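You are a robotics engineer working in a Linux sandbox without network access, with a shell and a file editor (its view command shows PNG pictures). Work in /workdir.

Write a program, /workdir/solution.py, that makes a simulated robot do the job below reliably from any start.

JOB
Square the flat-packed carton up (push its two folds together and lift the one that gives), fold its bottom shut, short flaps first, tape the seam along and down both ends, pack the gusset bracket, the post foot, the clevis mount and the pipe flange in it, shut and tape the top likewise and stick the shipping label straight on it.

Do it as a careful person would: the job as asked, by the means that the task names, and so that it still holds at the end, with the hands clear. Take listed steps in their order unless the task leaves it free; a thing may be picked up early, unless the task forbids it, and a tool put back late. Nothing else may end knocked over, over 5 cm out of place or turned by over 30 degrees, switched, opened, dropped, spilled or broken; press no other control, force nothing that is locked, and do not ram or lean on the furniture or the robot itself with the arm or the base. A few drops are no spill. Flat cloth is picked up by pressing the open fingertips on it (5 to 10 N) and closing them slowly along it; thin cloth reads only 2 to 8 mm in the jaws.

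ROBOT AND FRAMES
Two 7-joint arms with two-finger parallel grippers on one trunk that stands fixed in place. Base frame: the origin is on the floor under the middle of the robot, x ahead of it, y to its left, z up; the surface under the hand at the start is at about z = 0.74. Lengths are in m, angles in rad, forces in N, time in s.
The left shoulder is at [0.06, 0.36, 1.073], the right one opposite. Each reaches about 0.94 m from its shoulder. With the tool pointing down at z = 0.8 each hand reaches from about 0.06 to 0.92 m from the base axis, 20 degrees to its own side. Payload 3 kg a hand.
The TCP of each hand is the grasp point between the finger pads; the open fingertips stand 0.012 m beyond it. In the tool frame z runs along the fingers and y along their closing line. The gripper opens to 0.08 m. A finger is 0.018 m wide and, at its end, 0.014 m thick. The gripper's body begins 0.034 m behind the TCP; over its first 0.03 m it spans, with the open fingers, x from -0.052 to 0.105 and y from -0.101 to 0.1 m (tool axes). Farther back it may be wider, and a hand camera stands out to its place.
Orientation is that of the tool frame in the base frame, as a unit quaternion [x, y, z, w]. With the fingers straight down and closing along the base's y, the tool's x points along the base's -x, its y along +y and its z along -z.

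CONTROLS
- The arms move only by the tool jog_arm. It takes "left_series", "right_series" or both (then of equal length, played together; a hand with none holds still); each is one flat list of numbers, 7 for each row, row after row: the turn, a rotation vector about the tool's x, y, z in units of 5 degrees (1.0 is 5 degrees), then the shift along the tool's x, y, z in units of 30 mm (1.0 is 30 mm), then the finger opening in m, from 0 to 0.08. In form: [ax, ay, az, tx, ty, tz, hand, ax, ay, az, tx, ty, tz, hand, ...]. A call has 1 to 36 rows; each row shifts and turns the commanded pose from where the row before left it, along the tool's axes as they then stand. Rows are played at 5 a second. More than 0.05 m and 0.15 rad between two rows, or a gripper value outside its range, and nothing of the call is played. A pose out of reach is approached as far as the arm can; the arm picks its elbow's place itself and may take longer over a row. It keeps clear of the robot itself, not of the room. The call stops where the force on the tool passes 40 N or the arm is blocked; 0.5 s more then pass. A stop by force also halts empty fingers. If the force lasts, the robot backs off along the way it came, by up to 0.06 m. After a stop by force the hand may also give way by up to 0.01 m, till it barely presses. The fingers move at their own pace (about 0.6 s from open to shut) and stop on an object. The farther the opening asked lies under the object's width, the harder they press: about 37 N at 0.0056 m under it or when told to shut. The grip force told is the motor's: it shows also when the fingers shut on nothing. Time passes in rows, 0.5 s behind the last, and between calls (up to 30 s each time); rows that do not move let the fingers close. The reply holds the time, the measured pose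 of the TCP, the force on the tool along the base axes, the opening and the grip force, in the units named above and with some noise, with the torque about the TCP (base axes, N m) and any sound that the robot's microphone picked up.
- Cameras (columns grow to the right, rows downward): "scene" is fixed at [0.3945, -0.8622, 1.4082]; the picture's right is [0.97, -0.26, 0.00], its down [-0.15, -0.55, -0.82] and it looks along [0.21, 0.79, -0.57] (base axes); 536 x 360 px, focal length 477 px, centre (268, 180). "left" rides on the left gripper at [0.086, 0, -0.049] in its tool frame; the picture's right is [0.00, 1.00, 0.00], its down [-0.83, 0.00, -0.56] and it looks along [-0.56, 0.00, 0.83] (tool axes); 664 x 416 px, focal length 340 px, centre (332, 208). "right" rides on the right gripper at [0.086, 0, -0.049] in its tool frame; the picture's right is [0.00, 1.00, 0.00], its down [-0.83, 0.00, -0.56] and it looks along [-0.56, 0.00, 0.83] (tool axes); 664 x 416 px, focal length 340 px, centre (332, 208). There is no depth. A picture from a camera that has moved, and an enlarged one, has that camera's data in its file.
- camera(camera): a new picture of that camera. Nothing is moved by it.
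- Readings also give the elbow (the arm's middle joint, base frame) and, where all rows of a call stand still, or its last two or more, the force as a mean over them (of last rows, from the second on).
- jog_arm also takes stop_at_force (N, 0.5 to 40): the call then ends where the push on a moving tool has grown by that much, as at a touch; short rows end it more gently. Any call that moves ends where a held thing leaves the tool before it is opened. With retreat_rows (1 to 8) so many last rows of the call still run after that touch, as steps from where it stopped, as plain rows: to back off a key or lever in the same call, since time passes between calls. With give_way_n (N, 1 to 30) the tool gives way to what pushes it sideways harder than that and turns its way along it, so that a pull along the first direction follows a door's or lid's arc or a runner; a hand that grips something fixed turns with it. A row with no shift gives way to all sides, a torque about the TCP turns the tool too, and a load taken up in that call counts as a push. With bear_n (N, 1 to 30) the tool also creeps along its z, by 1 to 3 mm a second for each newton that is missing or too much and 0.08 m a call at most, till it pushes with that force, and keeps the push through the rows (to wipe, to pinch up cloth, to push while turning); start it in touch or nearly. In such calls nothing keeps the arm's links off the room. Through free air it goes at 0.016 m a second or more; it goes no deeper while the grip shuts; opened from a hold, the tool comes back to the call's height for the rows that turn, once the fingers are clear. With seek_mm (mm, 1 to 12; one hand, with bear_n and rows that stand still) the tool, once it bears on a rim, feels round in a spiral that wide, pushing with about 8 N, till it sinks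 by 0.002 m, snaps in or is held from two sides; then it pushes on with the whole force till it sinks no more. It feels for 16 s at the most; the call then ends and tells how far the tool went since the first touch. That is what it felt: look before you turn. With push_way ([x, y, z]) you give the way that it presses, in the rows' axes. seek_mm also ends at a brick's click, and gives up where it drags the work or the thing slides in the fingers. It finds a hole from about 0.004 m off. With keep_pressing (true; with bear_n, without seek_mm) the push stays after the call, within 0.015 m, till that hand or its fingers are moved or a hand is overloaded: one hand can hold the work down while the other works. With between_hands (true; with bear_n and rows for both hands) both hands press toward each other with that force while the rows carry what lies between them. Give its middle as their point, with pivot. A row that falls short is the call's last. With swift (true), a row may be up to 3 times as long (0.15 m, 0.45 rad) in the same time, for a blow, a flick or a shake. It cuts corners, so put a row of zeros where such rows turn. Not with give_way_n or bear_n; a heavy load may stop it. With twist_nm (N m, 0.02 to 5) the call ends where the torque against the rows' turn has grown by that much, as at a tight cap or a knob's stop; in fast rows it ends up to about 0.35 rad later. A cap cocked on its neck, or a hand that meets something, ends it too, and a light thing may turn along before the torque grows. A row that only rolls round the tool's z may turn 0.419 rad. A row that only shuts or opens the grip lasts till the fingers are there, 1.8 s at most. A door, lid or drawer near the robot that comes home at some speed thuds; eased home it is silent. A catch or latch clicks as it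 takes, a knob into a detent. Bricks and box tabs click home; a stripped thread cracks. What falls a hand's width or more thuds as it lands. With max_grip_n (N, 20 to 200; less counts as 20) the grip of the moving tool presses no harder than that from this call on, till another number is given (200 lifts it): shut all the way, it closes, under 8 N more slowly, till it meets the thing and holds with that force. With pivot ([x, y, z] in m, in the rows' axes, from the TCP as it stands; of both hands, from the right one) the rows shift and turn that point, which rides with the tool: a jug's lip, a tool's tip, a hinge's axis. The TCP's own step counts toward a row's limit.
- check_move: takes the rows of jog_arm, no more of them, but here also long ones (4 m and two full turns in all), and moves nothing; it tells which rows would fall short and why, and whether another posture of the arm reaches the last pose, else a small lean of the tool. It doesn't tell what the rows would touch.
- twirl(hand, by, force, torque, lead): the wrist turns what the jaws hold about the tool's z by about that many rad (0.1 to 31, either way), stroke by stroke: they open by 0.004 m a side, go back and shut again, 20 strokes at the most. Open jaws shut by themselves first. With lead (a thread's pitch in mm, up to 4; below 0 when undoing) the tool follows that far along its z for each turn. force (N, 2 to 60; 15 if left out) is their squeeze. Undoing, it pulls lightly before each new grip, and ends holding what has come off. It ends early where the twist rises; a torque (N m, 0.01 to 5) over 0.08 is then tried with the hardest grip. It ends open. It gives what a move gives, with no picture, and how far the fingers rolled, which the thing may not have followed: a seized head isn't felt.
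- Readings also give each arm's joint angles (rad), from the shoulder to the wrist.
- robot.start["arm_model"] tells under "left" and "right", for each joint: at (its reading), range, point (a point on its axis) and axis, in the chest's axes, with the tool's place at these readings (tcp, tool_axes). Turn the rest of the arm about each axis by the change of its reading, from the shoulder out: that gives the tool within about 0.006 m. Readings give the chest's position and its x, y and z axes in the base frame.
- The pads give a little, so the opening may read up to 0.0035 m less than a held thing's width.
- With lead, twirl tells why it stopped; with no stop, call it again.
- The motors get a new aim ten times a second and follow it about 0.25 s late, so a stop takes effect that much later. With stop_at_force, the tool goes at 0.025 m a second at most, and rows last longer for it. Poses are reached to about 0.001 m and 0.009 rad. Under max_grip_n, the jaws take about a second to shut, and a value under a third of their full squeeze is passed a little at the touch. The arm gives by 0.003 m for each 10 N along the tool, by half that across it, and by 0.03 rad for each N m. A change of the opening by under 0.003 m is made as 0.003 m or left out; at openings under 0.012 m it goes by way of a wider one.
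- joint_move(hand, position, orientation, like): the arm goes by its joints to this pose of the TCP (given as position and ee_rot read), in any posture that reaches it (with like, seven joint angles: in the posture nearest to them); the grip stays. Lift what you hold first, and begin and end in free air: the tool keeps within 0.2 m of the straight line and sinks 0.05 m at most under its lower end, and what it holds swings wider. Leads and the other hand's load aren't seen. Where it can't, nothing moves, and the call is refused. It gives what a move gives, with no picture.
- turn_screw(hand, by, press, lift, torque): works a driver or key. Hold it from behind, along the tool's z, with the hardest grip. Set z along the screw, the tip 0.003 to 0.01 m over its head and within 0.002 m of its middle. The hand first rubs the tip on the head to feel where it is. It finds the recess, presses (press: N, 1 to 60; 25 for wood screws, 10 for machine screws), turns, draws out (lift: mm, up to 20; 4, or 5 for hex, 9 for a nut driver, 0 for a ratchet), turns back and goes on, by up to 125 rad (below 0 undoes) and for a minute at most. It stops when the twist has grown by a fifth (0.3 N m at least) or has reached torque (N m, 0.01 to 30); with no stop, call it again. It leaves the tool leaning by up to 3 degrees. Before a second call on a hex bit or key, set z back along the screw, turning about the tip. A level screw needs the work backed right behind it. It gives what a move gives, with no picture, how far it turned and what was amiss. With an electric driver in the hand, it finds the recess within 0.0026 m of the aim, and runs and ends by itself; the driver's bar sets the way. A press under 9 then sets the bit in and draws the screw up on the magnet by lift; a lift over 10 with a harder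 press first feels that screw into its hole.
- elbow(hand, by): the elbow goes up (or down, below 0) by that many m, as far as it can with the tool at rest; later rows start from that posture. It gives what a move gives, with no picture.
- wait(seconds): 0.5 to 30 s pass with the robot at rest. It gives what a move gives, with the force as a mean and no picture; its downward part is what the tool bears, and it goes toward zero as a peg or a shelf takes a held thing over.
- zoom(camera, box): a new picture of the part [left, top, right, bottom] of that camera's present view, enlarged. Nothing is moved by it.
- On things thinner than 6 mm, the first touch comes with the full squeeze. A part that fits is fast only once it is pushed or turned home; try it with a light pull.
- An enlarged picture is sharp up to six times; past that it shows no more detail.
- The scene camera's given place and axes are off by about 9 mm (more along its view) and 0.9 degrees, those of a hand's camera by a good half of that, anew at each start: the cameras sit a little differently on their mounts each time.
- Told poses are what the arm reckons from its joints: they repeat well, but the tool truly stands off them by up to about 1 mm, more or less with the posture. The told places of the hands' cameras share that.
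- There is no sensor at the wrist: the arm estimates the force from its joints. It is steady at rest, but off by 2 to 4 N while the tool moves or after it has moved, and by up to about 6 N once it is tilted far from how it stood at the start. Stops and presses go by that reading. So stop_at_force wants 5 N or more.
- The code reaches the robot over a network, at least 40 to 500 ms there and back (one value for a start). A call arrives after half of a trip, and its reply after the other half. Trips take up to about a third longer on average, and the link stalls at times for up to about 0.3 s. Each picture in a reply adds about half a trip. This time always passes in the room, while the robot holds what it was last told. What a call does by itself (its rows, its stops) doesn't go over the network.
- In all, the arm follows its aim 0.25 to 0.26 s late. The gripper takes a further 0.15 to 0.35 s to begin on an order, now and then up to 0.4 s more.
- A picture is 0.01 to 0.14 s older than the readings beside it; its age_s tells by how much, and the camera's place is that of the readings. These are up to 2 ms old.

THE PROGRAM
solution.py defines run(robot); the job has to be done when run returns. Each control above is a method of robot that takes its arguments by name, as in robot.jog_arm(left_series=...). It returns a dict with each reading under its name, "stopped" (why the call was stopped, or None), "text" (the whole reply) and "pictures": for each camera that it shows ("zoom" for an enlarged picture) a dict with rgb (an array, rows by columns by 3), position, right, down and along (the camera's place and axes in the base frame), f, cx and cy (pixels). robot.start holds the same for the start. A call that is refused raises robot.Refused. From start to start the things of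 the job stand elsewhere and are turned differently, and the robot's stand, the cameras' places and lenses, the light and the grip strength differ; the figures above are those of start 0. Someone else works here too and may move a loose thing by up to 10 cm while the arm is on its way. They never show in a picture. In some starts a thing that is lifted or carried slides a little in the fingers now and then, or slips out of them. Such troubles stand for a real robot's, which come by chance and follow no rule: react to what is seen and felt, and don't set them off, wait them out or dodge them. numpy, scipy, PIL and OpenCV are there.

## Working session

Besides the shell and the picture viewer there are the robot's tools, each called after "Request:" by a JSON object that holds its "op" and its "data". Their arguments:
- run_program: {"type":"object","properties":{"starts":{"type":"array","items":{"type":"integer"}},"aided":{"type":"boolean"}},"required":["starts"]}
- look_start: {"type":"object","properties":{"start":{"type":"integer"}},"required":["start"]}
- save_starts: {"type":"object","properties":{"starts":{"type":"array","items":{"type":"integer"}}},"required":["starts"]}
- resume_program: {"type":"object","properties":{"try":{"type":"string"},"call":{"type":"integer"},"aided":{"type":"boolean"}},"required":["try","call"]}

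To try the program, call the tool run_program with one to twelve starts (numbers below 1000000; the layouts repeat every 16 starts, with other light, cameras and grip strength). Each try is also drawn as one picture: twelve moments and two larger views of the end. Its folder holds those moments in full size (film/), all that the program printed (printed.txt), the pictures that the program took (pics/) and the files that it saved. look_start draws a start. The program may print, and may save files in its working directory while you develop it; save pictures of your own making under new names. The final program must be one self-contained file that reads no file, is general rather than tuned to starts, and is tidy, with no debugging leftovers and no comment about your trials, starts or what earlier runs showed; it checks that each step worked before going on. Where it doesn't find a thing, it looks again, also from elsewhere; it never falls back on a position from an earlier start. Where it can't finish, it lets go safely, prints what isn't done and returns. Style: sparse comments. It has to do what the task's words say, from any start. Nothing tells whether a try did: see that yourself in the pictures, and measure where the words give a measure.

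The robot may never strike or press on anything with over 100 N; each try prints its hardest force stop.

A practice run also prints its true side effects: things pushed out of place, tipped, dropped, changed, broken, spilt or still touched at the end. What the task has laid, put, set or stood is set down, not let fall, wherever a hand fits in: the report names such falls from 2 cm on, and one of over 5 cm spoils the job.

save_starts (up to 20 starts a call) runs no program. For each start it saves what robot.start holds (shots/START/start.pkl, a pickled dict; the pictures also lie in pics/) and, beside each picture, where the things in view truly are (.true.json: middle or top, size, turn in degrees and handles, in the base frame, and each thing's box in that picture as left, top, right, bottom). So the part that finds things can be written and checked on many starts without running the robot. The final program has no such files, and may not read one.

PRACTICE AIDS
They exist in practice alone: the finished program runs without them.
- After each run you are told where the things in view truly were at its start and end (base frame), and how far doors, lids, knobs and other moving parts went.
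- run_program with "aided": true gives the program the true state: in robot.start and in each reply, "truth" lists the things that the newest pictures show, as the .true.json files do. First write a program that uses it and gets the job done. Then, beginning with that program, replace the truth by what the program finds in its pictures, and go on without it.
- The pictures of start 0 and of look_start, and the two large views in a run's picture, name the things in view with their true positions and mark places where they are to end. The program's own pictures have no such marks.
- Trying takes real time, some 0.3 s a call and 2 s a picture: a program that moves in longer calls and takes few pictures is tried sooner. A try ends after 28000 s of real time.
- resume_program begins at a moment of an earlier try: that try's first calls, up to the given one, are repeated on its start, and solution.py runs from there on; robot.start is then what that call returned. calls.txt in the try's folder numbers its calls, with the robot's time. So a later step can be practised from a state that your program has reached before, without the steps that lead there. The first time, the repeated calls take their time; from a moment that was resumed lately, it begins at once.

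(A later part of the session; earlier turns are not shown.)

```bash
cd /workdir; cat src/40_job.py
```

```text
# ---------------------------------------------------------------- the job

WORK_YAW = -30
LABEL_ACROSS = .035
SWEEP = np.hypot(LONG + SHORT, 2 * (HALF_WALL + FLAP)) / 2
LEFT_VIEWS = [('left', vec(.42, .14, 1.22), vec(.62, .12, TABLE), 0), ('left', vec(.58, .3, 1.15), vec(.58, .08, TABLE), -90),
              ('left', vec(.4, .3, 1.1), vec(.55, .2, TABLE), -20), ('left', vec(.62, .1, 1.12), vec(.6, .1, TABLE), -60)]
RIGHT_VIEWS = [('right', vec(.42, -.48, 1.22), vec(.62, -.45, TABLE), 0), ('right', vec(.55, -.58, 1.15), vec(.72, -.55, TABLE), 0),
               ('right', vec(.6, -.65, 1.15), vec(.6, -.4, TABLE), 90)]
WIDE_VIEWS = [('right', vec(.42, -.3, 1.25), vec(.6, -.2, TABLE), 0), ('left', vec(.42, .1, 1.25), vec(.6, -.05, TABLE), 0)]


def slant(yaw):
    """Fingers pointing 45 degrees down along yaw, one over the other, the camera on the right."""
    return rot(Z, yaw) @ frame((1, 0, -1), -Z)


class Job:
    def __init__(self, robot):
        self.hands = Hands(robot)
        self.edge = self.crates = self.gun = self.gun_rest = self.label = self.lying = self.box = None
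        self.work = self.opening_place = self.packing_place = None
        self.parts, self.kinds, self.upset = {}, dict(PARTS), set()
        self.packed, self.filled = [], None

    def attempt(self, action, *arguments, times=3):
        for left in reversed(range(times)):
            try:
                return action(*arguments)
            except Trouble as trouble:
                if not left:
                    raise
                print('Trying again:', trouble)

    def work_on_box(self, action, expected, fault, times=3):
        """Acts and measures the carton, again and again while fault(pictures) names something amiss."""
        def once():
            try:
                action()
            except Trouble as trouble:
                print('Interrupted:', trouble)
            amiss = fault(self.look_at_box(*expected()))
            if amiss:
                raise Trouble(amiss)
        self.attempt(once, times=times)

    # ------------------------------------------------------------ looking

    def seek(self, what, find, views, pictures=()):
        """What find makes of the pictures, with further views added until it finds something."""
        pictures, views = list(pictures), list(views)
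        while True:
            found = find(pictures) if pictures else None
            if found is not None:
                return found
            if not views:
                raise Trouble(f'the {what} is not to be seen')
            self.hands.withdraw(views[0][0])
            pictures.append(self.hands.view(*views.pop(0)))

    def survey(self):
        """Finds everything, and learns the cameras' mounts from the flat carton's outline."""
        hands = self.hands
        hands.go(**{hand: (at_height(hands.aim[hand][0], SAFE),) for hand in HANDS})
        seen = {hand: [hands.view(*views[0])] for hand, views in zip(HANDS, (LEFT_VIEWS, RIGHT_VIEWS))}
        lying = self.seek('carton', lambda pictures: find_flat_carton(pictures, 0), LEFT_VIEWS[1:] + RIGHT_VIEWS[1:],
                          seen['left'] + seen['right'])
        middle = flat_middle(lying)
        for hand, side in SIDE.items():
            seen[hand].append(hands.view(hand, middle + (-.17, .03 * side, .38), middle + .02 * X, 0))
            seen[hand].append(hands.view(hand, middle + (-.06, .2 * side, .42), middle, -90 * side))
            if hand == 'left':
                left = [seen[hand][0], hands.view(*LEFT_VIEWS[1])]
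        pictures = seen['left'] + seen['right']
        lying, found = fit(lying_carton, lying, (.02, .02, 5), pictures, Picture.card, (14, 10, 6, 4, 3, 3), [*hands.cameras.values()])
        if found < .7:
            raise Trouble('the flat carton is not clearly seen')
        self.lying, self.edge = vec(*lying, 2), find_edge(pictures)
        self.crates = find_crates(pictures + left) & (MAP[..., 0] > self.edge)
        self.gun = self.gun_rest = self.seek('tape gun', find_gun, RIGHT_VIEWS[1:], seen['right'][:2])
        self.label = self.seek('label', find_label, LEFT_VIEWS[2:], left)
        self.look_for_parts(LEFT_VIEWS[2:], left)
        self.plan_places()

    def plan_places(self):
        ahead = max(self.edge + .085, .605)
        self.work = vec(ahead, max(-.18, self.gun[1] + .3, ahead - .785), 0)
        self.packing_place = vec(max(self.edge + .085, .495 + .2 * self.edge), self.work[1], 0)
        self.opening_place = vec(max(self.edge - .025, .39), max(-.165, self.gun[1] + .425),
                                 np.interp(self.edge, (.45, .55), (-40, -50)))
        self.hands.divide = self.work[1]

    def look_for_parts(self, views, pictures=()):
        names = [name for name in PARTS if name not in self.packed]
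        kinds = [(name, kind) for name in names for kind in (PARTS[name], *(PARTS[name].tumbled() if name in self.upset else ()))]

        def on_table(x, y):
            return (self.edge < x < self.edge + .4 and -.3 < y < .5 and apart((x - .02, y), self.label) > .085
                    and (self.box is None or apart((x, y), self.box.centre) > .1))

        def find(pictures):
            self.parts = {}
            for name, (kind, place) in find_parts(pictures, kinds, on_table).items():
                self.kinds[name], self.parts[name] = kind, place
            return self.parts if len(self.parts) == len(names) and len(pictures) > 1 else None

        self.seek('whole set of parts', find, views, pictures)

    def side_view(self, hand, target):
        eye, yaw = ((-.1, .3, 1.17), -70) if hand == 'left' else ((.07, -.4, 1.17), 100)
        self.hands.withdraw(hand)
        return self.hands.view(hand, at_height(target, 0) + eye, target, yaw)

    def side_views(self, target):
        self.hands.withdraw()
        self.side_view('right', target)
        return [self.side_view('left', target), self.hands.picture('right')]

    def look_at_lying(self, expected):
        pictures = self.side_views(flat_middle(expected))
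        self.lying = self.seek('lying carton', lambda pictures: find_lying(pictures, expected), WIDE_VIEWS, pictures)

    def look_at_box(self, *expected):
        """Measures the carton, starting from each of the expected states."""
        pictures = self.side_views(at_height(expected[0].centre, expected[0].middle))
        self.box = self.seek('carton', lambda pictures: find_box(pictures, expected), WIDE_VIEWS, pictures)
        self.hands.safe = 1 if self.box.turns == 2 else SAFE
        if apart(self.box.centre, expected[0].centre) > .05:
            return self.side_views(at_height(self.box.centre, self.box.middle))
        return pictures

    def follow_box(self, *pictures):
        """Corrects the carton's place while a hand is busy."""
        box = self.box

        def moved(*place):
            return Box(box.turns, *place, *box.values()[3:])
        place, found = fit(lambda *place: moved(*place).solids(), box.values()[:3], (.01, .01, 3), pictures, Picture.card)
        if found < .4:
            raise Trouble('the carton is not where it was')
        self.box = moved(*place)

    def heights(self, without, *boxes):
        solids = [solid for name, place in self.parts.items() if name != without
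                  for solid in placed(self.kinds[name].solids, *place)]
        solids += [solid for box in boxes if box for solid in box.solids()]
        return relief(self.crates, solids + placed(FEEDER, *self.label))

    # ------------------------------------------------------------ handling the parts

    def reaches_down_to(self, pose, yaw):
        return all(self.hands.arms['left'].reaches(point, pose[1], yaw) for point in (pose[0], at_height(pose[0], 1)))

    def choose_grip(self, name, place, heights, way):
        """A (turn, tilt, rise, play) for which the hand is clear.

        A 'roomy' or 'packing' grip suits the part's slot, a 'square' one lies on its faces, an 'askew' one need not."""
        kind = self.kinds[name]
        period = {'square': min(kind.period, 180), 'askew': 15}.get(way, kind.period) or 30
        yaws = [wrap(place[2] + kind.across + turn + 90) - 90 for turn in range(0, 360, period)]
        yaws.sort(key=lambda yaw: abs(yaw + 100))
        tilts = (kind.tilt, kind.tilt + 8) if way in ('roomy', 'packing') else (0, 15, -15, 25, -25)
        fits = {'roomy': [(.02, .003)], 'askew': [(.025, .01), (.02, 0)]}.get(way, [(.02, .003), (.009, 0), (.008, -.005)])
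        for (play, margin), rise, yaw, tilt in itertools.product(fits, (0, .003, .006), yaws, tilts):
            grip = yaw - place[2], tilt, rise, play
            pose = kind.grip_pose(place, *grip)
            if headroom(heights, pose, margin) > .001 and self.reaches_down_to(pose, yaw):
                return grip
        return None

    def close_on(self, name, grip):
        hands, kind = self.hands, self.kinds[name]
        pose = kind.grip_pose(self.parts[name], *grip)
        hands.withdraw('left')
        hands.swing('left', at_height(pose[0], 1), pose[1])
        for height in (.11, .03):
            hands.go(left=[shifted(pose, height * Z, pose[2])] * 3)
            place, found = refit(kind.solids, self.parts[name], [hands.picture('left')], Picture.metal,
                                 (16, 10, 6, 4, 3), kind.period > 0)
            if found < .15 or apart(place, self.parts[name]) > .012:
                raise Trouble(f'the {name} is not where it was')
            self.parts[name] = place
            pose = kind.grip_pose(place, *grip)
        hands.go(left=pose, step=.01, feel=10)
        hands.grip(left=0)
        return pose

    def take_part(self, name, grip):
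        hands, pose = self.hands, self.close_on(name, grip)
        if not hands.holds('left', self.kinds[name].width) or hands.pose('left')[0][2] > pose[0][2] + .005:
            hands.grip(left=pose[2])
            raise Trouble(f'the {name} is not gripped')

    def tug(self, name, heights):
        """Drags a hemmed-in part into the open by whichever of its sides the hand gets at."""
        hands, place = self.hands, self.parts[name]
        grip = self.choose_grip(name, place, heights, 'askew')
        if grip is None:
            raise Trouble(f'there is no room to grip the {name}')
        pose, room = self.close_on(name, grip), clearance(heights)
        steps = sorted((step for length in (.03, .06, .09) for step in cylinder(0, 0, length, [0])),
                       key=lambda step: -room[cell(np.linspace(place, place + step, 6))].sum())
        steps = (step for step in steps if place[0] + step[0] > self.edge + .05
                 and headroom(heights, shifted(pose, step, 0), 0) > 0 and self.reaches_down_to(shifted(pose, step), place[2] + grip[0]))
        hands.go(left=shifted(pose, next(steps, 0) + .001 * Z, 0), step=.008, feel=10)
        hands.grip(left=pose[2])
        self.leave_part(.12)
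        self.look_for_parts(LEFT_VIEWS)

    def carry(self, name, yaws, tilt, goal, height, lean=np.eye(3)):
        """Lifts the held part and takes it over the goal, turning between the two yaws."""
        hands = self.hands
        start = at_height(hands.aim['left'][0], height)
        hands.go(left=(start,), step=.025)
        way = [(start + (at_height(goal, height) - start) * share, down(np.interp(share, (0, 1), yaws)) @ rot(Y, tilt))
               for share in (.25, .5, .75, 1)]
        hands.go(left=way[:2] + [(point, lean @ axes) for point, axes in way[2:]], step=.03)
        if not hands.holds('left', self.kinds[name].width):
            raise Trouble(f'the {name} has left the fingers')

    def handle(self, action, name):
        """Runs action(name); after a failure the part is put down, if still held, and looked for afresh."""
        hands = self.hands

        def once():
            if name not in self.parts:
                hands.withdraw('left')
                if self.box and self.has_come_in(name):
                    return
                self.look_for_parts(LEFT_VIEWS)
            try:
                action(name)
            except Trouble:
                if hands.aim['left'][2] == 0 and hands.holds('left', self.kinds[name].width):
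                    self.set_down(name, self.parts[name])
                hands.grip(left=self.kinds[name].width + .02)
                self.parts.pop(name, None)
                self.upset.add(name)
                raise
        self.attempt(once, times=5)

    def set_down(self, name, place):
        hands, kind = self.hands, self.kinds[name]
        point, start = placed([kind.grip], *place)[0], hands.aim['left'][0]
        if apart(point, start) > .02:
            hands.go(left=[(at_height(start, .95),), (at_height(point, .95),)], step=.03)
        hands.go(left=(at_height(hands.aim['left'][0], point[2] + .02),), step=.02)
        hands.go(left=(hands.aim['left'][0] - .022 * Z,), step=.004, feel=6)
        hands.grip(left=kind.width + .02)
        self.leave_part(.1)

    def leave_part(self, rise):
        hands = self.hands
        hands.go(left=(hands.aim['left'][0] + rise * Z,), step=.025)
        hands.swing('left', at_height(hands.aim['left'][0], hands.safe), hands.aim['left'][1])

    def open_boxes(self):
        """Wherever the carton may stand while it is packed."""
        if self.box and not self.astray():
            return [self.box]
        return [Box(2, *self.packing_place[:2] + (ahead, .02), WORK_YAW, 90, -69, -69, -69, -69) for ahead in (-.02, 0, .015)]

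    def in_the_way(self, name, place, heights, way='packing'):
        if self.box is None:
            middles = flat_middle(self.opening_place), (flat_middle(self.opening_place) + flat_middle(self.lying)) / 2
            if apart(place, middles[0]) < SWEEP + .05 or apart(place, middles[1]) < SWEEP + .01 or apart(place, self.work) < .24:
                return True
        return self.choose_grip(name, place, heights, way) is None

    def park(self, name):
        """Sets a part down on the nearest free spot from which it can be packed."""
        kind, place = self.kinds[name], self.parts[name]
        now, later = self.heights(name, self.box), self.heights(name, *self.open_boxes())
        grip = self.choose_grip(name, place, now, 'square')
        if grip is None:
            return self.tug(name, now)
        free = clearance(later) > kind.radius + .004
        spots = block(np.arange(self.edge + .045, self.edge + .3, .01), np.arange(0, .4, .015), [0])
        spots = sorted(spots[free[cell(spots)]], key=lambda spot: apart(spot, place))
        yaw = place[2] + grip[0]
        for spot, turned in itertools.product(spots, sorted(range(-180, 1, 45), key=lambda other: abs(other - yaw))):
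            goal = vec(*spot[:2], turned - grip[0] if kind.period else 0)
            pose = kind.grip_pose(goal, turned - goal[2], *grip[1:3], .02)
            if (headroom(now, pose) > .002 and not self.in_the_way(name, goal, later, 'roomy')
                    and self.reaches_down_to(pose, turned)):
                break
< truncated lines 289-654 >
... needs a short lever
        roll(.02, (.14, -.041, -12), (.133, -.041, -28), (.129, -.041, far))
        unloaded = hands.force('right')[2]
        try:
            if gun_has_slid(hands.picture('right')):
                raise Trouble('the tape gun has slid down in the fingers')
            climb(far)
            roll(.003, (.114, .02, -10), (.104, .02, 8))
            press_on_top(unloaded)
            roll(.004, (.045, .015, 8))
            hands.go(left=[(box.at(-.08, 0, .04),), (box.at(-.09, .1, .06),), (box.at(-.05, .12, .06), on_back_flap(0)[1]),
                           on_back_flap(.02)], step=.03)
            hands.go(left=on_back_flap(-.0032), step=.004)
            roll(.006, (-.096, .016, 15))
            shift[2] = 0
            roll(.003, (-.109, .018, 25), (-.121, .015, 40), (-.127, .006, 55), (-.126, -.002, near - 8), (-.122, -.004, near))
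            press_on_wall(-.114, -.004, near, .005)
            roll(.004, (-.114, -.04, near))
            roll(.003, (-.115, -.041, 60), (-.116, -.042, 47), (-.118, -.042, 40))
            roll(.008, (-.151, -.037, 40))
        finally:
            self.tear_off(roller)

    def tear_off(self, roller):
        """Takes the gun up and away while the left hand still holds the carton."""
        hands, box = self.hands, self.box
        along, _, above = rot(Z, box.yaw).T @ (by_tip(*hands.pose('right'), -roller)[0] - box.at(0, 0))
        along = np.sign(along) * max(abs(along), .14) if above < .008 else along
        upright = rot(Z, box.yaw) @ rot(Y, -15 * (along < 0)) @ frame(Y, X)
        hands.go(right=[(box.at(along, 0, above),), (box.at(along, 0, .04), upright), (box.at(min(along, .1), -.06, .12),)],
                 tip=roller, step=.025, turn=6)

    def put_gun_back(self):
        hands, yaw = self.hands, self.gun_rest[2]
        hands.go(left=(hands.aim['left'][0] - .06 * hands.aim['left'][1][:, 2],), step=.02)
        hands.withdraw('left')
        if not hands.holds('right', HANDLE):
            return
        hands.raise_elbow('right')
        slide, low = .11 * gun_has_slid(hands.picture('right')) * X, self.beside_box()
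        point, nose = self.gun_grip(self.gun_rest)[0] + down(yaw) @ slide, GUN_NOSE - slide
        hands.go(right=[(self.box.at(.1, -.15, .03), low[1]), low], tip=nose, step=.035, turn=6)
        hands.go(right=[by_tip(point + .045 * Z, down(yaw), -nose)] * 2, tip=nose, turn=6)
        droop = gun_droop(hands.picture('right'))
        hands.go(right=(point + .02 * Z, down(yaw) @ rot(Y, -np.clip(10 if droop is None else droop, -GUN_TILT, 10))), step=.015)
        hands.go(right=(point - .005 * Z,), step=.004, feel=6)
        hands.grip(right=.05)
        hands.go(right=(point + .15 * Z,))

    def shut_and_tape(self):
        self.restore_gun()
        self.restore_box()
        self.fold_long_flaps()
        self.box = self.box.having(90, *SIDES)
        self.follow_box(self.side_view('right', self.box.at(0, 0, -.05)))
        roller = self.take_gun()
        try:
            self.run_tape(roller, self.raise_gun())
        finally:
            self.attempt(self.put_gun_back)

    def untaped(self, pictures):
        box = self.box
        if min(box.flaps[FRONT], box.flaps[BACK]) < 50:
            return 'the long flaps are not held shut'
        seam = [(along, .002) for along in np.linspace(-.09, .09, 7)]
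        if not np.any([tape_shows(picture, box, seam) for picture in pictures], axis=0).all():
            return 'the seam is not taped all along'
        for picture, end in zip(pictures, (-1, 1)):
            if tape_shows(picture, box, [(end * (LONG / 2 + BOARD), -below) for below in (.015, .022, .03)]).sum() < 2:
                return 'the tape does not go down both ends'
        return None

    def shut(self):
        self.shut_short_flaps()
        self.work_on_box(self.shut_and_tape, lambda: [self.box.having(90, *SIDES), self.box.having(45, *SIDES), self.box],
                         self.untaped, times=7)
        with contextlib.suppress(Trouble):    # it is seen to again before its next use and at the end
            self.restore_gun()
        self.restore_box()

    def shut_bottom(self):
        self.spread_until((BACK, FRONT), 110)
        if self.out_of_square():
            self.bend_square()
        self.shut()

    # ------------------------------------------------------------ turning over and packing

    def take_by_walls(self, point, roll):
        hands, yaw = self.hands, self.box.yaw
        hands.above(**clamp(point, yaw, roll, .03))
        for gap, step in ((.02, .03), (.004, .006), (-.003, .003)):
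            hands.both(clamp(point, yaw, roll, gap), step=step, turn=6)

    def shift_box(self):
        """Slides the carton back to the work place between both hands."""
        box = self.box
        start, goal = (at_height(point, box.middle + .015) for point in (box.centre, self.work))
        self.take_by_walls(start, 0)
        self.hands.both(*[clamp(start + (goal - start) * share, box.yaw + (WORK_YAW - box.yaw) * share, 0, -.003)
                          for share in np.linspace(0, 1, 8)], step=.01, turn=4)
        self.hands.both(clamp(goal, WORK_YAW, 0, .004), clamp(goal, WORK_YAW, 0, .025), step=.005)

    def astray(self, pictures=None):
        box = self.box
        return (apart(box.centre, self.work) > .03 or abs(box.yaw - WORK_YAW) > 12) and 'the carton is not on the work place'

    def restore_box(self):
        def expected():
            return Box(self.box.turns, *self.work[:2], WORK_YAW, *self.box.values()[3:]), self.box

        if self.astray() and min(self.box.flaps[FRONT], self.box.flaps[BACK]) > 0:
            self.work_on_box(self.shift_box, expected, self.astray)

    def quarter_turn(self):
        """The right hand turns the carton a quarter, far end down, about a fingertip of the left one."""
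        hands, box = self.hands, self.box
        start, goal, roll = at_height(box.centre, box.middle), at_height(self.work, TABLE + LONG / 2 + BOARD), 55
        if box.turns:
            start += rot(Z, box.yaw) @ vec(-.037, 0, .01)
            goal, roll = self.work + rot(Z, WORK_YAW) @ vec(.01, 0, TABLE + .089), 80

        def poses(point, share, gap=-.003):
            return clamp(point, box.yaw + (WORK_YAW - box.yaw) * share, 90 * share - roll, gap)

        self.take_by_walls(start, -roll)
        hands.both(*[poses(at_height(start + (goal - start) * share, TABLE + .18), share) for share in np.linspace(0, 1, 16)],
                   poses(goal + .01 * Z, 1), step=.015, turn=6)
        hands.both(poses(goal - .001 * Z, 1), step=.004)
        hands.both(poses(goal, 1, .004), poses(goal, 1, .025), step=.005)

    def turn_upright(self):
        def expected():
            states = [Box(n, *self.work[:2], WORK_YAW, 90, *(STRAIGHT if n else SHUT)) for n in range(3)]
            return sorted(states, key=lambda box: abs(box.turns - self.box.turns - .9))

        self.work = self.packing_place
        while self.box.turns < 2:
            turns = self.box.turns
            self.work_on_box(self.quarter_turn, expected, lambda _: self.box.turns <= turns and 'the carton has not turned')

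    def pack_part(self, name):
        hands, kind = self.hands, self.kinds[name]
        self.clear_way(name)
        grip = self.choose_grip(name, self.parts[name], self.heights(name, self.box), 'packing')
        self.take_part(name, grip)
        self.follow_box(hands.picture('right'))
        box = self.box
        self.carry(name, (self.parts[name][2] + grip[0], box.yaw - 90), grip[1], box.at(*kind.slot), box.rim + .095,
                   rot(rot(Z, box.yaw) @ Y, -12 * np.sign(kind.slot[0])))
        hands.go(left=(box.at(*kind.slot, .01),), step=.025)
        hands.go(left=(box.at(*kind.slot, -.053),), step=.005, feel=6)
        if hands.pose('left')[0][2] > box.rim - .012:
            raise Trouble(f'the {name} does not go down into the carton')
        hands.grip(left=kind.width + .01)
        self.leave_part(.12)
        del self.parts[name]
        if not self.has_come_in(name):
            raise Trouble(f'the {name} is not in the carton')

    def metal_inside(self):
        """The share of the carton's floor that is hidden by metal, seen from above."""
        box = self.box
        picture = self.hands.view('left', box.at(0, 0, .27), box.at(0, 0), box.yaw - 90)
        floor = np.array([[box.at(along, across, -.085) for along in np.linspace(-.1, .1, 60)] for across in np.linspace(-.07, .07, 42)])
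        return picture.sample(picture.plain(), picture.project(floor)).mean()

    def has_come_in(self, name):
        before, self.filled = self.filled, self.metal_inside()
        if self.filled > before + .03:
            self.packed.append(name)
        return name in self.packed

    def drag_box(self, shift):
        """Slides the open carton to the left by shift, with the right hand's fingertips against the inside of a wall."""
        hands, box, side = self.hands, self.box, np.sign(shift)
        axes, wall = down(box.yaw + 90) @ rot(Y, -15 * side), side * (SHORT - BOARD) / 2

        def inside(across, above, moved=0.):
            return by_tip(box.at(0, across, above) + moved * Y, axes, FINGERTIP - .009 * side * X, .08)

        hands.above(right=inside(wall / 2, .1))
        hands.go(right=inside(wall / 2, -.025), step=.02)
        hands.go(right=[inside(wall, -.025), inside(wall, -.025, shift)], step=.008)
        hands.go(right=[inside(wall / 2, -.025, shift), inside(wall / 2, .1, shift)], step=.02)
        self.look_at_box(Box(2, *(box.centre + shift * Y)[:2], *box.values()[2:]), box)

    def fetch_out(self, names):
        """Slides the carton aside to get at parts that lie close beside it, and back again."""
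        self.drag_box(-.08)
        self.look_for_parts(LEFT_VIEWS)
        for name in names:
            self.handle(self.clear_way, name)
        self.drag_box(self.work[1] - self.box.centre[1])
        self.filled = self.metal_inside()

    def pack(self):
        self.turn_upright()
        self.spread_until((BACK, FRONT), 135)
        self.spread_until((NEAR, FAR), 135)
        self.filled = self.metal_inside()
        self.pack_parts()
        self.look_at_box(self.box)

    def pack_parts(self):
        for again in range(3):
            names = [name for name in PARTS if name not in self.packed]
            if again:
                self.fetch_out(names)
            for name in names:
                with contextlib.suppress(Trouble):
                    self.handle(self.pack_part, name)
            if len(self.packed) == len(PARTS):
                return
        raise Trouble('not all the parts are in the carton')

    # ------------------------------------------------------------ the label

    def take_label(self):
        hands = self.hands
        near = ('left', at_height(self.label, 1.04) - .15 * X, at_height(self.label, CRATE_TOP), 0)
        self.label = self.seek('label', find_label, [near] + LEFT_VIEWS)
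        axes, ahead = slant(self.label[2]), rot(Z, self.label[2]) @ X
        pose = by_tip(at_height(self.label, CRATE_TOP + .0005) - .041 * ahead, axes, FINGERTIP, .04)
        hands.swing('left', pose[0] - .08 * ahead + .2 * Z, axes, elbow=30)
        hands.go(left=shifted(pose, -.06 * ahead, .04), step=.03)
        hands.go(left=pose, step=.01)
        for forward, up, opening in ((.002, .004, .02), (.005, .012, .006), (.006, .015, 0), (.006, .015, 0)):
            with contextlib.suppress(Trouble):    # the label comes and goes at the pads, and tugs, till they are shut
                hands.go(left=shifted(pose, forward * ahead + up * Z, opening), step=.004)
        hands.go(left=shifted(pose, .04 * Z), step=.006)
        hands.go(left=shifted(pose, .15 * Z), step=.008)
        if refit(LABEL, self.label, [hands.picture('left')], Picture.paper)[1] > .5:
            hands.grip(left=.04)
            raise Trouble('the label is still on its feeder')

    def lay_label(self):
        """Its free end touches first and is pressed on by the right hand before the left lets go."""
        hands, box = self.hands, self.box
        across, ahead = LABEL_ACROSS, rot(Z, box.yaw) @ X

        def held(angle, length=.096):
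            return by_tip(box.at(.057 - length * cos(angle), across, .002 + length * sin(angle)), slant(box.yaw), FINGERTIP)

        def finger(along, above):
            return by_tip(box.at(along, across, .0135 + above), rot(Z, box.yaw) @ rot(Y, 20) @ down(180), PAD, .035)

        hands.go(left=shifted(held(55), .04 * Z), step=.03)
        hands.go(left=[held(angle) for angle in range(55, 29, -5)] + [held(angle, .095) for angle in (25, 20, 15, 12)], step=.005)
        hands.swing('right', box.at(.15, -.1, .22), finger(0, 0)[1])
        hands.go(right=[finger(.07, .08), finger(.045, .01)], step=.02)
        hands.go(right=[finger(.045, -.004), finger(.045, .006), finger(.015, .006), finger(.015, -.004)], step=.003)
        hands.grip(left=.012)
        point = hands.aim['left'][0]
        hands.go(left=[(point - .02 * ahead,), (point - .05 * ahead + .01 * Z,)], step=.004)
        hands.go(left=(point + rot(Z, box.yaw) @ vec(-.11, .1, .11),), step=.03)
        for along in (-.015, -.045):
            hands.go(right=[finger(along + .03, .01), finger(along, .01), finger(along, -.004)], step=.004)
        hands.go(right=finger(-.04, .1), step=.02)

    def stick_label(self):
        self.attempt(self.take_label)
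        self.lay_label()
        pictures, box = self.look_at_box(self.box), self.box
        label = [LABEL[0] + (box.rim + .002 - CRATE_TOP) * Z]
        place, found = refit(label, (*box.at(0, LABEL_ACROSS)[:2], box.yaw), pictures, Picture.plain, (16, 10, 6, 4, 3))
        if found < .35 or abs(place[2] - box.yaw) > 6:
            raise Trouble('the label does not lie straight on the carton')

    def let_go(self):
        """Puts down a gun that is still held, and takes both hands clear."""
        hands = self.hands
        with contextlib.suppress(Trouble):
            hands.withdraw()
        with contextlib.suppress(Trouble):
            if hands.holds('right', HANDLE) and hands.aim['right'][2] == 0:
                self.put_gun_back()
                hands.withdraw()

    def steps(self):
        return [('finding the things', self.survey), ('making room', self.make_room), ('squaring the carton up', self.square_up),
                ('shutting and taping the bottom', self.shut_bottom), ('packing the parts', self.pack),
                ('shutting and taping the top', self.shut), ('sticking the label on', self.stick_label),
                ('putting the tape gun back', lambda: self.attempt(self.restore_gun))]


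def run(robot):
    job = Job(robot)
    steps = job.steps()
    try:
        while steps:
            steps[0][1]()
            steps.pop(0)
    except (Trouble, robot.Refused) as trouble:
        print(f'Stopped: {trouble}. Not done: {"; ".join(name for name, _ in steps)}.')
    job.let_go()
```

```bash
cd /workdir; sed -n 285,480p src/40_job.py
```

```text
            pose = kind.grip_pose(goal, turned - goal[2], *grip[1:3], .02)
            if (headroom(now, pose) > .002 and not self.in_the_way(name, goal, later, 'roomy')
                    and self.reaches_down_to(pose, turned)):
                break
        else:
            raise Trouble(f'there is no free spot for the {name}')
        self.take_part(name, grip)
        way = np.linspace(at_height(place, 0), spot, 20)[:, None] + cylinder(0, 0, .05, [0])
        self.carry(name, (yaw, turned), grip[1], pose[0], pose[0][2] + now[cell(way)].max() - TABLE + .02)
        self.set_down(name, goal)
        self.parts[name] = goal

    def clear_way(self, name):
        for _ in range(4):
            if not self.in_the_way(name, self.parts[name], self.heights(name, *self.open_boxes())):
                return
            self.park(name)
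        raise Trouble(f'the {name} cannot be got into the open')

    def make_room(self):
        for name in sorted(PARTS, key=lambda name: -self.parts[name][1]):
            self.handle(self.clear_way, name)

    # ------------------------------------------------------------ squaring up

    def draw(self, start, end, axes, turn):
        """Slides and turns a thing on the table under the right hand's open fingertips, pressed on it at start."""
        hands, pose = self.hands, by_tip(start, axes, FINGERTIP, .08)
        hands.above(right=pose)
        hands.go(right=shifted(pose, .02 * Z))
        hands.go(right=pose, step=.008)
        hands.go(right=[pose] * 4, bear=10)
        start = hands.aim['right'][0] + axes @ FINGERTIP
        end = at_height(end, start[2])
        hands.go(right=[(start + (end - start) * .7,), (end, rot(Z, turn) @ axes)], tip=FINGERTIP, step=.012, turn=4, bear=10)
        hands.go(right=(hands.aim['right'][0] + .03 * Z,), step=.01)

    def slide_flat(self):
        """Draws the flat carton to where both its folds are free; it lags behind the hand's turn."""
        goal, yaw = self.opening_place, self.lying[2]
        self.hands.withdraw()
        self.draw(flat_middle(self.lying) + .015 * Z, flat_middle(goal), down(yaw + 90), 1.3 * (goal[2] - yaw))
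        self.look_at_lying(vec(*goal, 2))

    def unfold(self):
        """Pushes the folds together and lifts the right one, past square, as the card springs back."""
        hands, turn = self.hands, rot(Z, self.lying[2] + 90)
        fold = at_height(self.lying, TABLE)

        def poses(corner, squeeze=.012, lift=0.):
            tilt = np.clip(corner - 42, 11, 33)
            left = vec(0, -squeeze / 2, max(.004, .0015 + .018 * sin(tilt)) + lift)
            right = vec(0, .001 + squeeze / 2 - LONG - SHORT * cos(corner), .0093 + SHORT * sin(corner) + lift)
            return {'left': by_tip(fold + turn @ left, turn @ rot(X, -tilt) @ down(-90), vec(-.009, 0, .012), .05),
                    'right': by_tip(fold + turn @ right, turn @ rot(X, 18) @ down(-90), vec(.009, 0, .012), .05)}

        hands.above(**poses(0, -.016))
        hands.both(poses(0, -.016, .03))
        hands.both(poses(0, -.016), step=.008)
        hands.both(poses(0), step=.005)
        corners = *range(4, 85, 4), *range(78, 31, -6)
        hands.both(*[poses(corner, lift=np.clip(corner - 32, 0, 8) * .0004) for corner in corners], step=.012)
        hands.go(step=.02, **{hand: (hands.aim[hand][0] + turn @ vec(0, .02 * side, .01),) for hand, side in SIDE.items()})
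        self.look_at_lying(vec(*self.lying[:3], 36))

    def open_up(self):
        self.look_at_lying(self.lying)
        if self.lying[3] < 25:
            for _ in range(5):
                if apart(self.lying, self.opening_place) > .02 or abs(self.lying[2] - self.opening_place[2]) > 6:
                    self.slide_flat()
            self.unfold()
        if self.lying[3] < 25:
            raise Trouble('the carton has not opened')
        self.stand_up()

    def stand_up(self):
        """Takes the carton by the upper of its bottom flaps and stands it bottom up on the work place."""
        hands, (_, _, yaw, corner) = self.hands, self.lying
        along, depth = along_fold(self.lying), rot(Z, yaw) @ Y
        point = (at_height(self.lying, TABLE + 1.5 * BOARD + SHORT * sin(corner) + .012)
                 + along * (SHORT * cos(corner) + LONG / 2 - .04) - depth * (HALF_WALL + .055))
        axes = rot(Z, yaw) @ rot(X, 62) @ down()
        hands.above(right=(point - .05 * depth, axes, .07))
        hands.go(right=(point - .055 * depth + .005 * Z,))
        hands.go(right=[(point - .005 * Z,), (point, axes, .035)], step=.02)
        hands.grip(right=0)
        try:
            if not hands.holds('right', BOARD):
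                raise Trouble('the flap is not gripped')
            goal = self.work + rot(Z, WORK_YAW) @ vec(SHORT * cos(corner) / 2 - .04, SHORT * sin(corner) / 2, TABLE + .232)
            hands.go(right=[(point + .08 * Z,), (point + .17 * Z, rot(Z, yaw) @ rot(X, 35) @ down()),
                            (goal + .04 * Z, down(WORK_YAW))], step=.025, turn=6)
            hands.go(right=(goal - .015 * Z,), step=.006, feel=6)
        finally:
            hands.grip(right=.05)
            hands.go(right=(hands.aim['right'][0] - .07 * hands.aim['right'][1][:, 2],))

    def shear(self):
        """Holds the two short flaps and bends the corners past square and back."""
        hands, box = self.hands, self.box

        def pose(hand, share, corner, lean=10, out=.056, opening=0.):
            side, yaw = -SIDE[hand], box.yaw + (WORK_YAW - 4 - box.yaw) * share
            turn = rot(Z, yaw + corner - 90)
            point = (box.centre + (self.work - box.centre) * share + rot(Z, yaw) @ vec(side * LONG / 2, 0, box.rim - BOARD)
                     + turn @ vec(side * (BOARD / 2 + out * sin(lean)), 0, out * cos(lean)))
            return point, turn @ rot(Y, side * lean) @ down(90 * side), opening

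        def go(step, *way):
            hands.both(*[{hand: pose(hand, *point) for hand in HANDS} for point in way], step=step, turn=6)

        hands.above(**{hand: pose(hand, 0, box.corner, 0, .15, .05) for hand in reversed(HANDS)})
        go(.025, (0, box.corner, 0, .056, .05))
        try:
            go(.02, (0, box.corner, 0, .056, .02), *[(0, box.corner, 0)] * 2, (0, box.corner))
            if not all(hands.holds(hand, BOARD) for hand in HANDS):
                raise Trouble('the short flaps are not gripped')
            go(.02, *[(share, box.corner + (130 - box.corner) * share) for share in np.linspace(0, 1, 13)])
            go(.002, *[(1, 142)] * 3)
            go(.02, *[(1, corner) for corner in np.linspace(142, 94, 7)])
        finally:
            hands.grip(left=.04, right=.04)
        go(.02, (1, 94, 10, .13, .04))

    def out_of_square(self, pictures=None):
        box = self.box
        return ((not 86 < box.corner < 98 or apart(box.centre, self.work) > .025 or abs(box.yaw - WORK_YAW) > 7)
                and 'the carton does not stand square on the work place')

    def bend_square(self):
        self.work_on_box(self.shear, lambda: [Box(0, *self.work[:2], WORK_YAW, 90, *self.box.values()[4:]), self.box],
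                         self.out_of_square)

    def square_up(self):
        self.attempt(self.open_up, times=4)
        self.look_at_box(Box(0, *self.work[:2], WORK_YAW, self.lying[3]))
        self.bend_square()

    # ------------------------------------------------------------ the flaps

    def spread(self, sides, far):
        """Bends two opposite flaps outward so far that they stay out of the hands' way."""
        hands, box = self.hands, self.box

        def pose(side, angle, out, gap, lean):
            lean = {FAR: .6 * lean, BACK: min(lean, 13)}.get(side, lean)
            return box.on_flap(side, max(0, box.flaps[side]) if angle is None else angle, out, gap, lean, face=-1)

        def poses(angle, out, gap=0., lean=15):
            return {hand: pose(side, angle, out, gap, lean) for hand, side in zip(HANDS, sides)}

        hands.above(**poses(None, .15, .01, 18))
        hands.both(poses(None, .11, .006, 18), poses(None, .058, .006, 18), step=.03)
        hands.both(*[poses(-angle, .055, lean=15 + max(0, angle - 90) / 4) for angle in np.linspace(0, far, 14)], step=.012)
        hands.both(*[poses(-angle, .055) for angle in (100, 80, 50, 30)], poses(-10, .15, lean=20), step=.02)

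    def fold_short_flaps(self):
        hands, box = self.hands, self.box
        ways = {}
        for hand, side, lean in (('left', NEAR, 24), ('right', FAR, 9)):
            def pose(angle, out, more=0.):
                return box.on_flap(side, angle, under_flap(angle, lean, out) + more, lean=lean)
            first = min(box.flaps[side], 20) - np.interp(box.flaps[side], (-69, 0), (7, 14))
            ways[hand] = ([pose(first, .065, .025), pose(first, .065, .003)],
                          [pose(angle, .06 - max(angle, 0) * .00012) for angle in np.linspace(first, 120, 18)],
                          [pose(angle, .047) for angle in (90, 65, 40)] + [pose(10, .15)])
        hands.above(**{hand: way[0][0] for hand, way in ways.items()})
        for k, step in enumerate((.03, .012, .02)):
            hands.go(step=step, **{hand: way[k] for hand, way in ways.items()})

    def fold_long_flaps(self):
        """The left hand holds the short flaps under the front one, then folds the back one and stays on the seam."""
        hands, box = self.hands, self.box

        def front(angle, out=.06, more=0.):
            return box.on_flap(FRONT, angle, under_flap(angle, 32, out) + more, lean=32, along=-.06, opening=.04)

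        def back(angle, out=.06, more=0., gap=0.):
            lean = np.interp(angle, (0, 80), (22, 0))
            axes = rot(Z, box.yaw) @ rot(X, -lean) @ rot(Y, -20) @ down()
            point, upright, _ = box.on_flap(BACK, angle, under_flap(angle, lean, out) + more, gap, along=-.075)
            return by_tip(point + upright @ PAD, axes, PAD + .032 * Y, .05)

        def behind(pose, side):
            first = min(box.flaps[side], 10) - 7
            return [pose(first + 16, more=.05), pose(first, more=.02), pose(first, more=.003)]

        def arc(pose, side, end):
            return [pose(angle, .066 - max(0, angle + 20) * .00022) for angle in np.linspace(min(box.flaps[side], 10) - 5, end, 15)]

        def over(along, across, above):
            return by_tip(box.at(along, across, above), down(box.yaw - 90), PAD, .08)

        hands.above(right=front(-25, .2), left=over(0, .048, .15))
        hands.go(step=.03, left=over(0, .048, .07 if box.flaps[BACK] < 0 else .1), right=behind(front, FRONT))
```

```bash
cd /workdir; sed -n 480,660p src/40_job.py
```

```text
        hands.go(step=.03, left=over(0, .048, .07 if box.flaps[BACK] < 0 else .1), right=behind(front, FRONT))
        if box.flaps[BACK] < 0:
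            hands.go(step=.008, left=over(0, .048, .0055))
        hands.go(step=.012, right=arc(front, FRONT, 60))
        hands.go(step=.02, left=[over(0, .055, .09), over(-.02, .14, .13)], right=[front(60, .049), front(75, .045)])
        hands.go(step=.004, right=front(85, .043))
        hands.go(step=.03, left=[back(-30, .17)] + behind(back, BACK))
        hands.go(step=.012, left=arc(back, BACK, 75))
        hands.go(step=.004, left=[back(85, .045), back(90, .045, gap=-.005)])
        hands.go(step=.02, right=[front(60), front(0, .15)])

    def spread_until(self, sides, far):
        self.work_on_box(lambda: self.spread(sides, far), lambda: [self.box.having(-far / 2, *sides), self.box],
                         lambda _: max(self.box.flaps[side] for side in sides) > 20 - far / 2 and 'a flap is not spread')

    def shut_short_flaps(self):
        self.work_on_box(self.fold_short_flaps, lambda: [self.box.having(60, NEAR, FAR), self.box],
                         lambda _: min(self.box.flaps[NEAR], self.box.flaps[FAR]) < 30 and 'a short flap is not folded')

    # ------------------------------------------------------------ taping

    def look_for_gun(self):
        """Gives True where the gun lies overturned."""
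        def find(pictures):
            for overturned, finder in enumerate((find_gun, find_overturned_gun)):
                place = finder(pictures[-1:])
                if place is not None:
                    return place, overturned
            return None

        near = ('right', at_height(self.gun, 1.1) - .14 * X, at_height(self.gun, TABLE), 0)
        far = ('right', vec(.72, -.6, 1.18), vec(.76, -.3, TABLE), 90)
        self.gun, overturned = self.seek('tape gun', find, [near, *RIGHT_VIEWS, *WIDE_VIEWS, far, LEFT_VIEWS[0]])
        return overturned

    def restore_gun(self):
        """Finds the gun, and puts it back as it lay if it has left its place."""
        for _ in range(9):
            overturned = self.look_for_gun()
            turn, slack = wrap(self.gun_rest[2] - self.gun[2]), 1 + overturned
            astray = apart(self.gun, self.gun_rest) > .015 * slack or abs(turn) > 8 * slack
            if not astray and not overturned:
                return
            try:
                if astray:
                    self.draw_gun(GUN_ROLL * (1, -1 if overturned else 1, 1), turn)
                else:
                    self.turn_gun_over()
            except Trouble as trouble:
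                print('Interrupted:', trouble)
            self.gun = self.gun_rest
            self.look_at_box(self.box)
        raise Trouble('the tape gun is not in its place')

    def draw_gun(self, roll, turn):
        start, end = (placed([roll], *place)[0] for place in (self.gun, self.gun_rest))
        heights, arm = relief(self.crates, self.box.solids()), self.hands.arms['right']

        def ease(axes):
            pose = by_tip(start, axes, FINGERTIP, .08)
            return arm.reaches(*pose[:2]) and arm.reaches(at_height(pose[0], 1), axes), min(headroom(heights, pose), 0)

        yaws = sorted((yaw for yaw in range(-75, 200, 15) if -80 < yaw + turn < 200), key=lambda yaw: abs(yaw + turn / 2))
        self.draw(start, end, max((down(yaw) @ rot(Y, -lean) for lean in (0, 20) for yaw in yaws), key=ease), turn)

    def turn_gun_over(self):
        """Held loosely by the end of its handle, the gun swings through the fingers and is laid on its other side."""
        hands, yaw = self.hands, min(self.gun_rest[2], 0)

        def arc(place, side, turn, angles):
            return [(placed([vec(.153 - .29 * cos(angle), .017 * side, .29 * sin(angle))], *place)[0], down(place[2] + turn))
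                    for angle in angles]

        lifting, laying = arc(self.gun, 1, 0, range(7, 68, 5)), arc((*self.gun_rest[:2], yaw), -1, 180, range(77, 6, -5))
        hands.above(right=(*lifting[0], .05))
        hands.go(right=shifted(lifting[0], .04 * Z))
        hands.go(right=lifting[0], step=.01, feel=10)
        hands.limit_grip('right', 20)
        try:
            hands.go(right=[(None, None, 0)] * 8)
            if not hands.holds('right', HANDLE):
                raise Trouble('the tape gun is not gripped')
            top = at_height(laying[2][0], 1.13)
            hands.go(right=lifting + [(top,), (top, down(yaw + 90)), (top, down(yaw + 90) @ rot(Y, -65))], step=.02, turn=5)
            hands.go(right=[(top, down(yaw + 90)), (top, laying[0][1])] + laying, step=.015, turn=5)
        finally:
            hands.grip(right=.05)
            hands.limit_grip('right', 200)
        hands.go(right=(hands.aim['right'][0] + .15 * Z,))

    def gun_grip(self, place):
        pose = placed([GUN_GRIP], *place)[0], down(place[2]) @ rot(Y, GUN_TILT), .05
        return shifted(pose, np.clip(.002 - headroom(relief(self.crates, []), pose), 0, .012) * Z, .05)

    def take_gun(self):
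        """Gives the roller's place in the frame of a tool that stands square to the gun."""
        hands = self.hands
        pose = self.gun_grip(self.gun)
        hands.swing('right', at_height(pose[0], 1.02), pose[1])
        hands.go(right=[shifted(pose, .1 * Z, .08)] * 3)
        place, found = refit(GUN_RED, self.gun, [hands.picture('right')], Picture.scarlet)
        if found < .35 or apart(place, self.gun) > .012:
            raise Trouble('the tape gun is not where it was')
        self.gun, pose = place, self.gun_grip(place)
        hands.go(right=shifted(pose, .04 * Z, .05))
        hands.go(right=pose, step=.01, feel=10)
        hands.grip(right=0)
        if not hands.holds('right', HANDLE) or hands.pose('right')[0][2] > pose[0][2] + .005:
            hands.grip(right=.05)
            raise Trouble('the tape gun is not gripped')
        return down(place[2]).T @ (placed([GUN_ROLLER], *place)[0] - hands.aim['right'][0])

    def beside_box(self):
        """The roller's pose where the gun hangs just over the table beside the carton's far end."""
        return at_height(self.box.at(.14, -.17), TABLE + .06), rot(Z, self.box.yaw) @ frame(Y, X)

    def raise_gun(self):
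        """Turns the gun roller down, close over the table, and gives its droop in the fingers."""
        hands = self.hands
        hands.go(right=(hands.aim['right'][0] + .055 * Z,), step=.02)
        hands.go(right=[self.beside_box()] * 3, tip=rot(Y, -GUN_TILT) @ GUN_NOSE, turn=6)
        hands.raise_elbow('right')
        droop = gun_droop(hands.picture('right'))
        if not hands.holds('right', HANDLE) or droop is None or not -24 < droop < 14:
            raise Trouble('the tape gun has slipped')
        return droop

    def run_tape(self, roller, droop):
        """Up the far wall, along the seam and down the near wall, where tilting the gun cuts the tape."""
        hands, box = self.hands, self.box
        ahead, shift, roller = rot(Z, box.yaw) @ X, np.zeros(3), rot(Y, droop) @ roller
        grip, width = hands.reply['right_finger_force'], hands.opening('right')

        def roll(step, *way):
            hands.go(right=[(box.at(along, 0, above) + shift, rot(Z, box.yaw) @ rot(Y, -lean) @ frame(Y, X) @ rot(Y, -droop))
                            for along, above, lean in way], tip=roller, step=step, turn=4 if step < .02 else 6)

        def press_on_wall(along, above, lean, depth):
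            """Until the arm gives way, or the gun prises the fingers apart, by some millimetres at the roller."""
            inward = -np.sign(along) * ahead
            for _ in range(4):
                roll(.003, (along, above, lean))
                give = (by_tip(*hands.aim['right'][:2], -roller)[0] - by_tip(*hands.pose('right'), -roller)[0]) @ inward
                give += np.clip((hands.opening('right') - width) / .016 * abs(hands.aim['right'][1][2] @ roller), 0, depth)
                shift[:] += inward * (depth - give)
                if give > .6 * depth:
                    return

        def climb(lean):
            """Presses harder until the tape is heard to take, and starts again unless it pays out on the way up."""
            for depths in ((.0055, .0065, .0075), (.009, .0105), (.0105,)):
                rips = hands.rips
                for depth in depths:
                    if hands.rips == rips:
                        press_on_wall(.118, -.041, lean, depth)
                rips = hands.rips
                roll(.004, (.118, .019, lean))
                if hands.rips > rips:
                    return
                roll(.008, (.135, .019, lean), (.135, -.041, lean), (.129, -.041, lean))
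            raise Trouble('the tape has not taken')

        def press_on_top(unloaded):
            for _ in range(6):
                roll(.002, (.099, .015, 8))
                load = hands.force('right')[2] - unloaded
                if 4 < load < 15:
                    return
                shift[2] += np.clip((load - 9) / 3500, -.002, .004)
            raise Trouble('the roller does not meet the top')

        def on_back_flap(gap):
            return shifted(box.on_flap(BACK, 90, .024, gap, lean=40), at_height(shift, 0), .08)

        far, near = np.interp(grip, (20, 28), (-48, -28)), np.interp(grip, (20, 28), (80, 66))    # a weak grip needs a short lever
        roll(.02, (.14, -.041, -12), (.133, -.041, -28), (.129, -.041, far))
        unloaded = hands.force('right')[2]
        try:
            if gun_has_slid(hands.picture('right')):
                raise Trouble('the tape gun has slid down in the fingers')
            climb(far)
```

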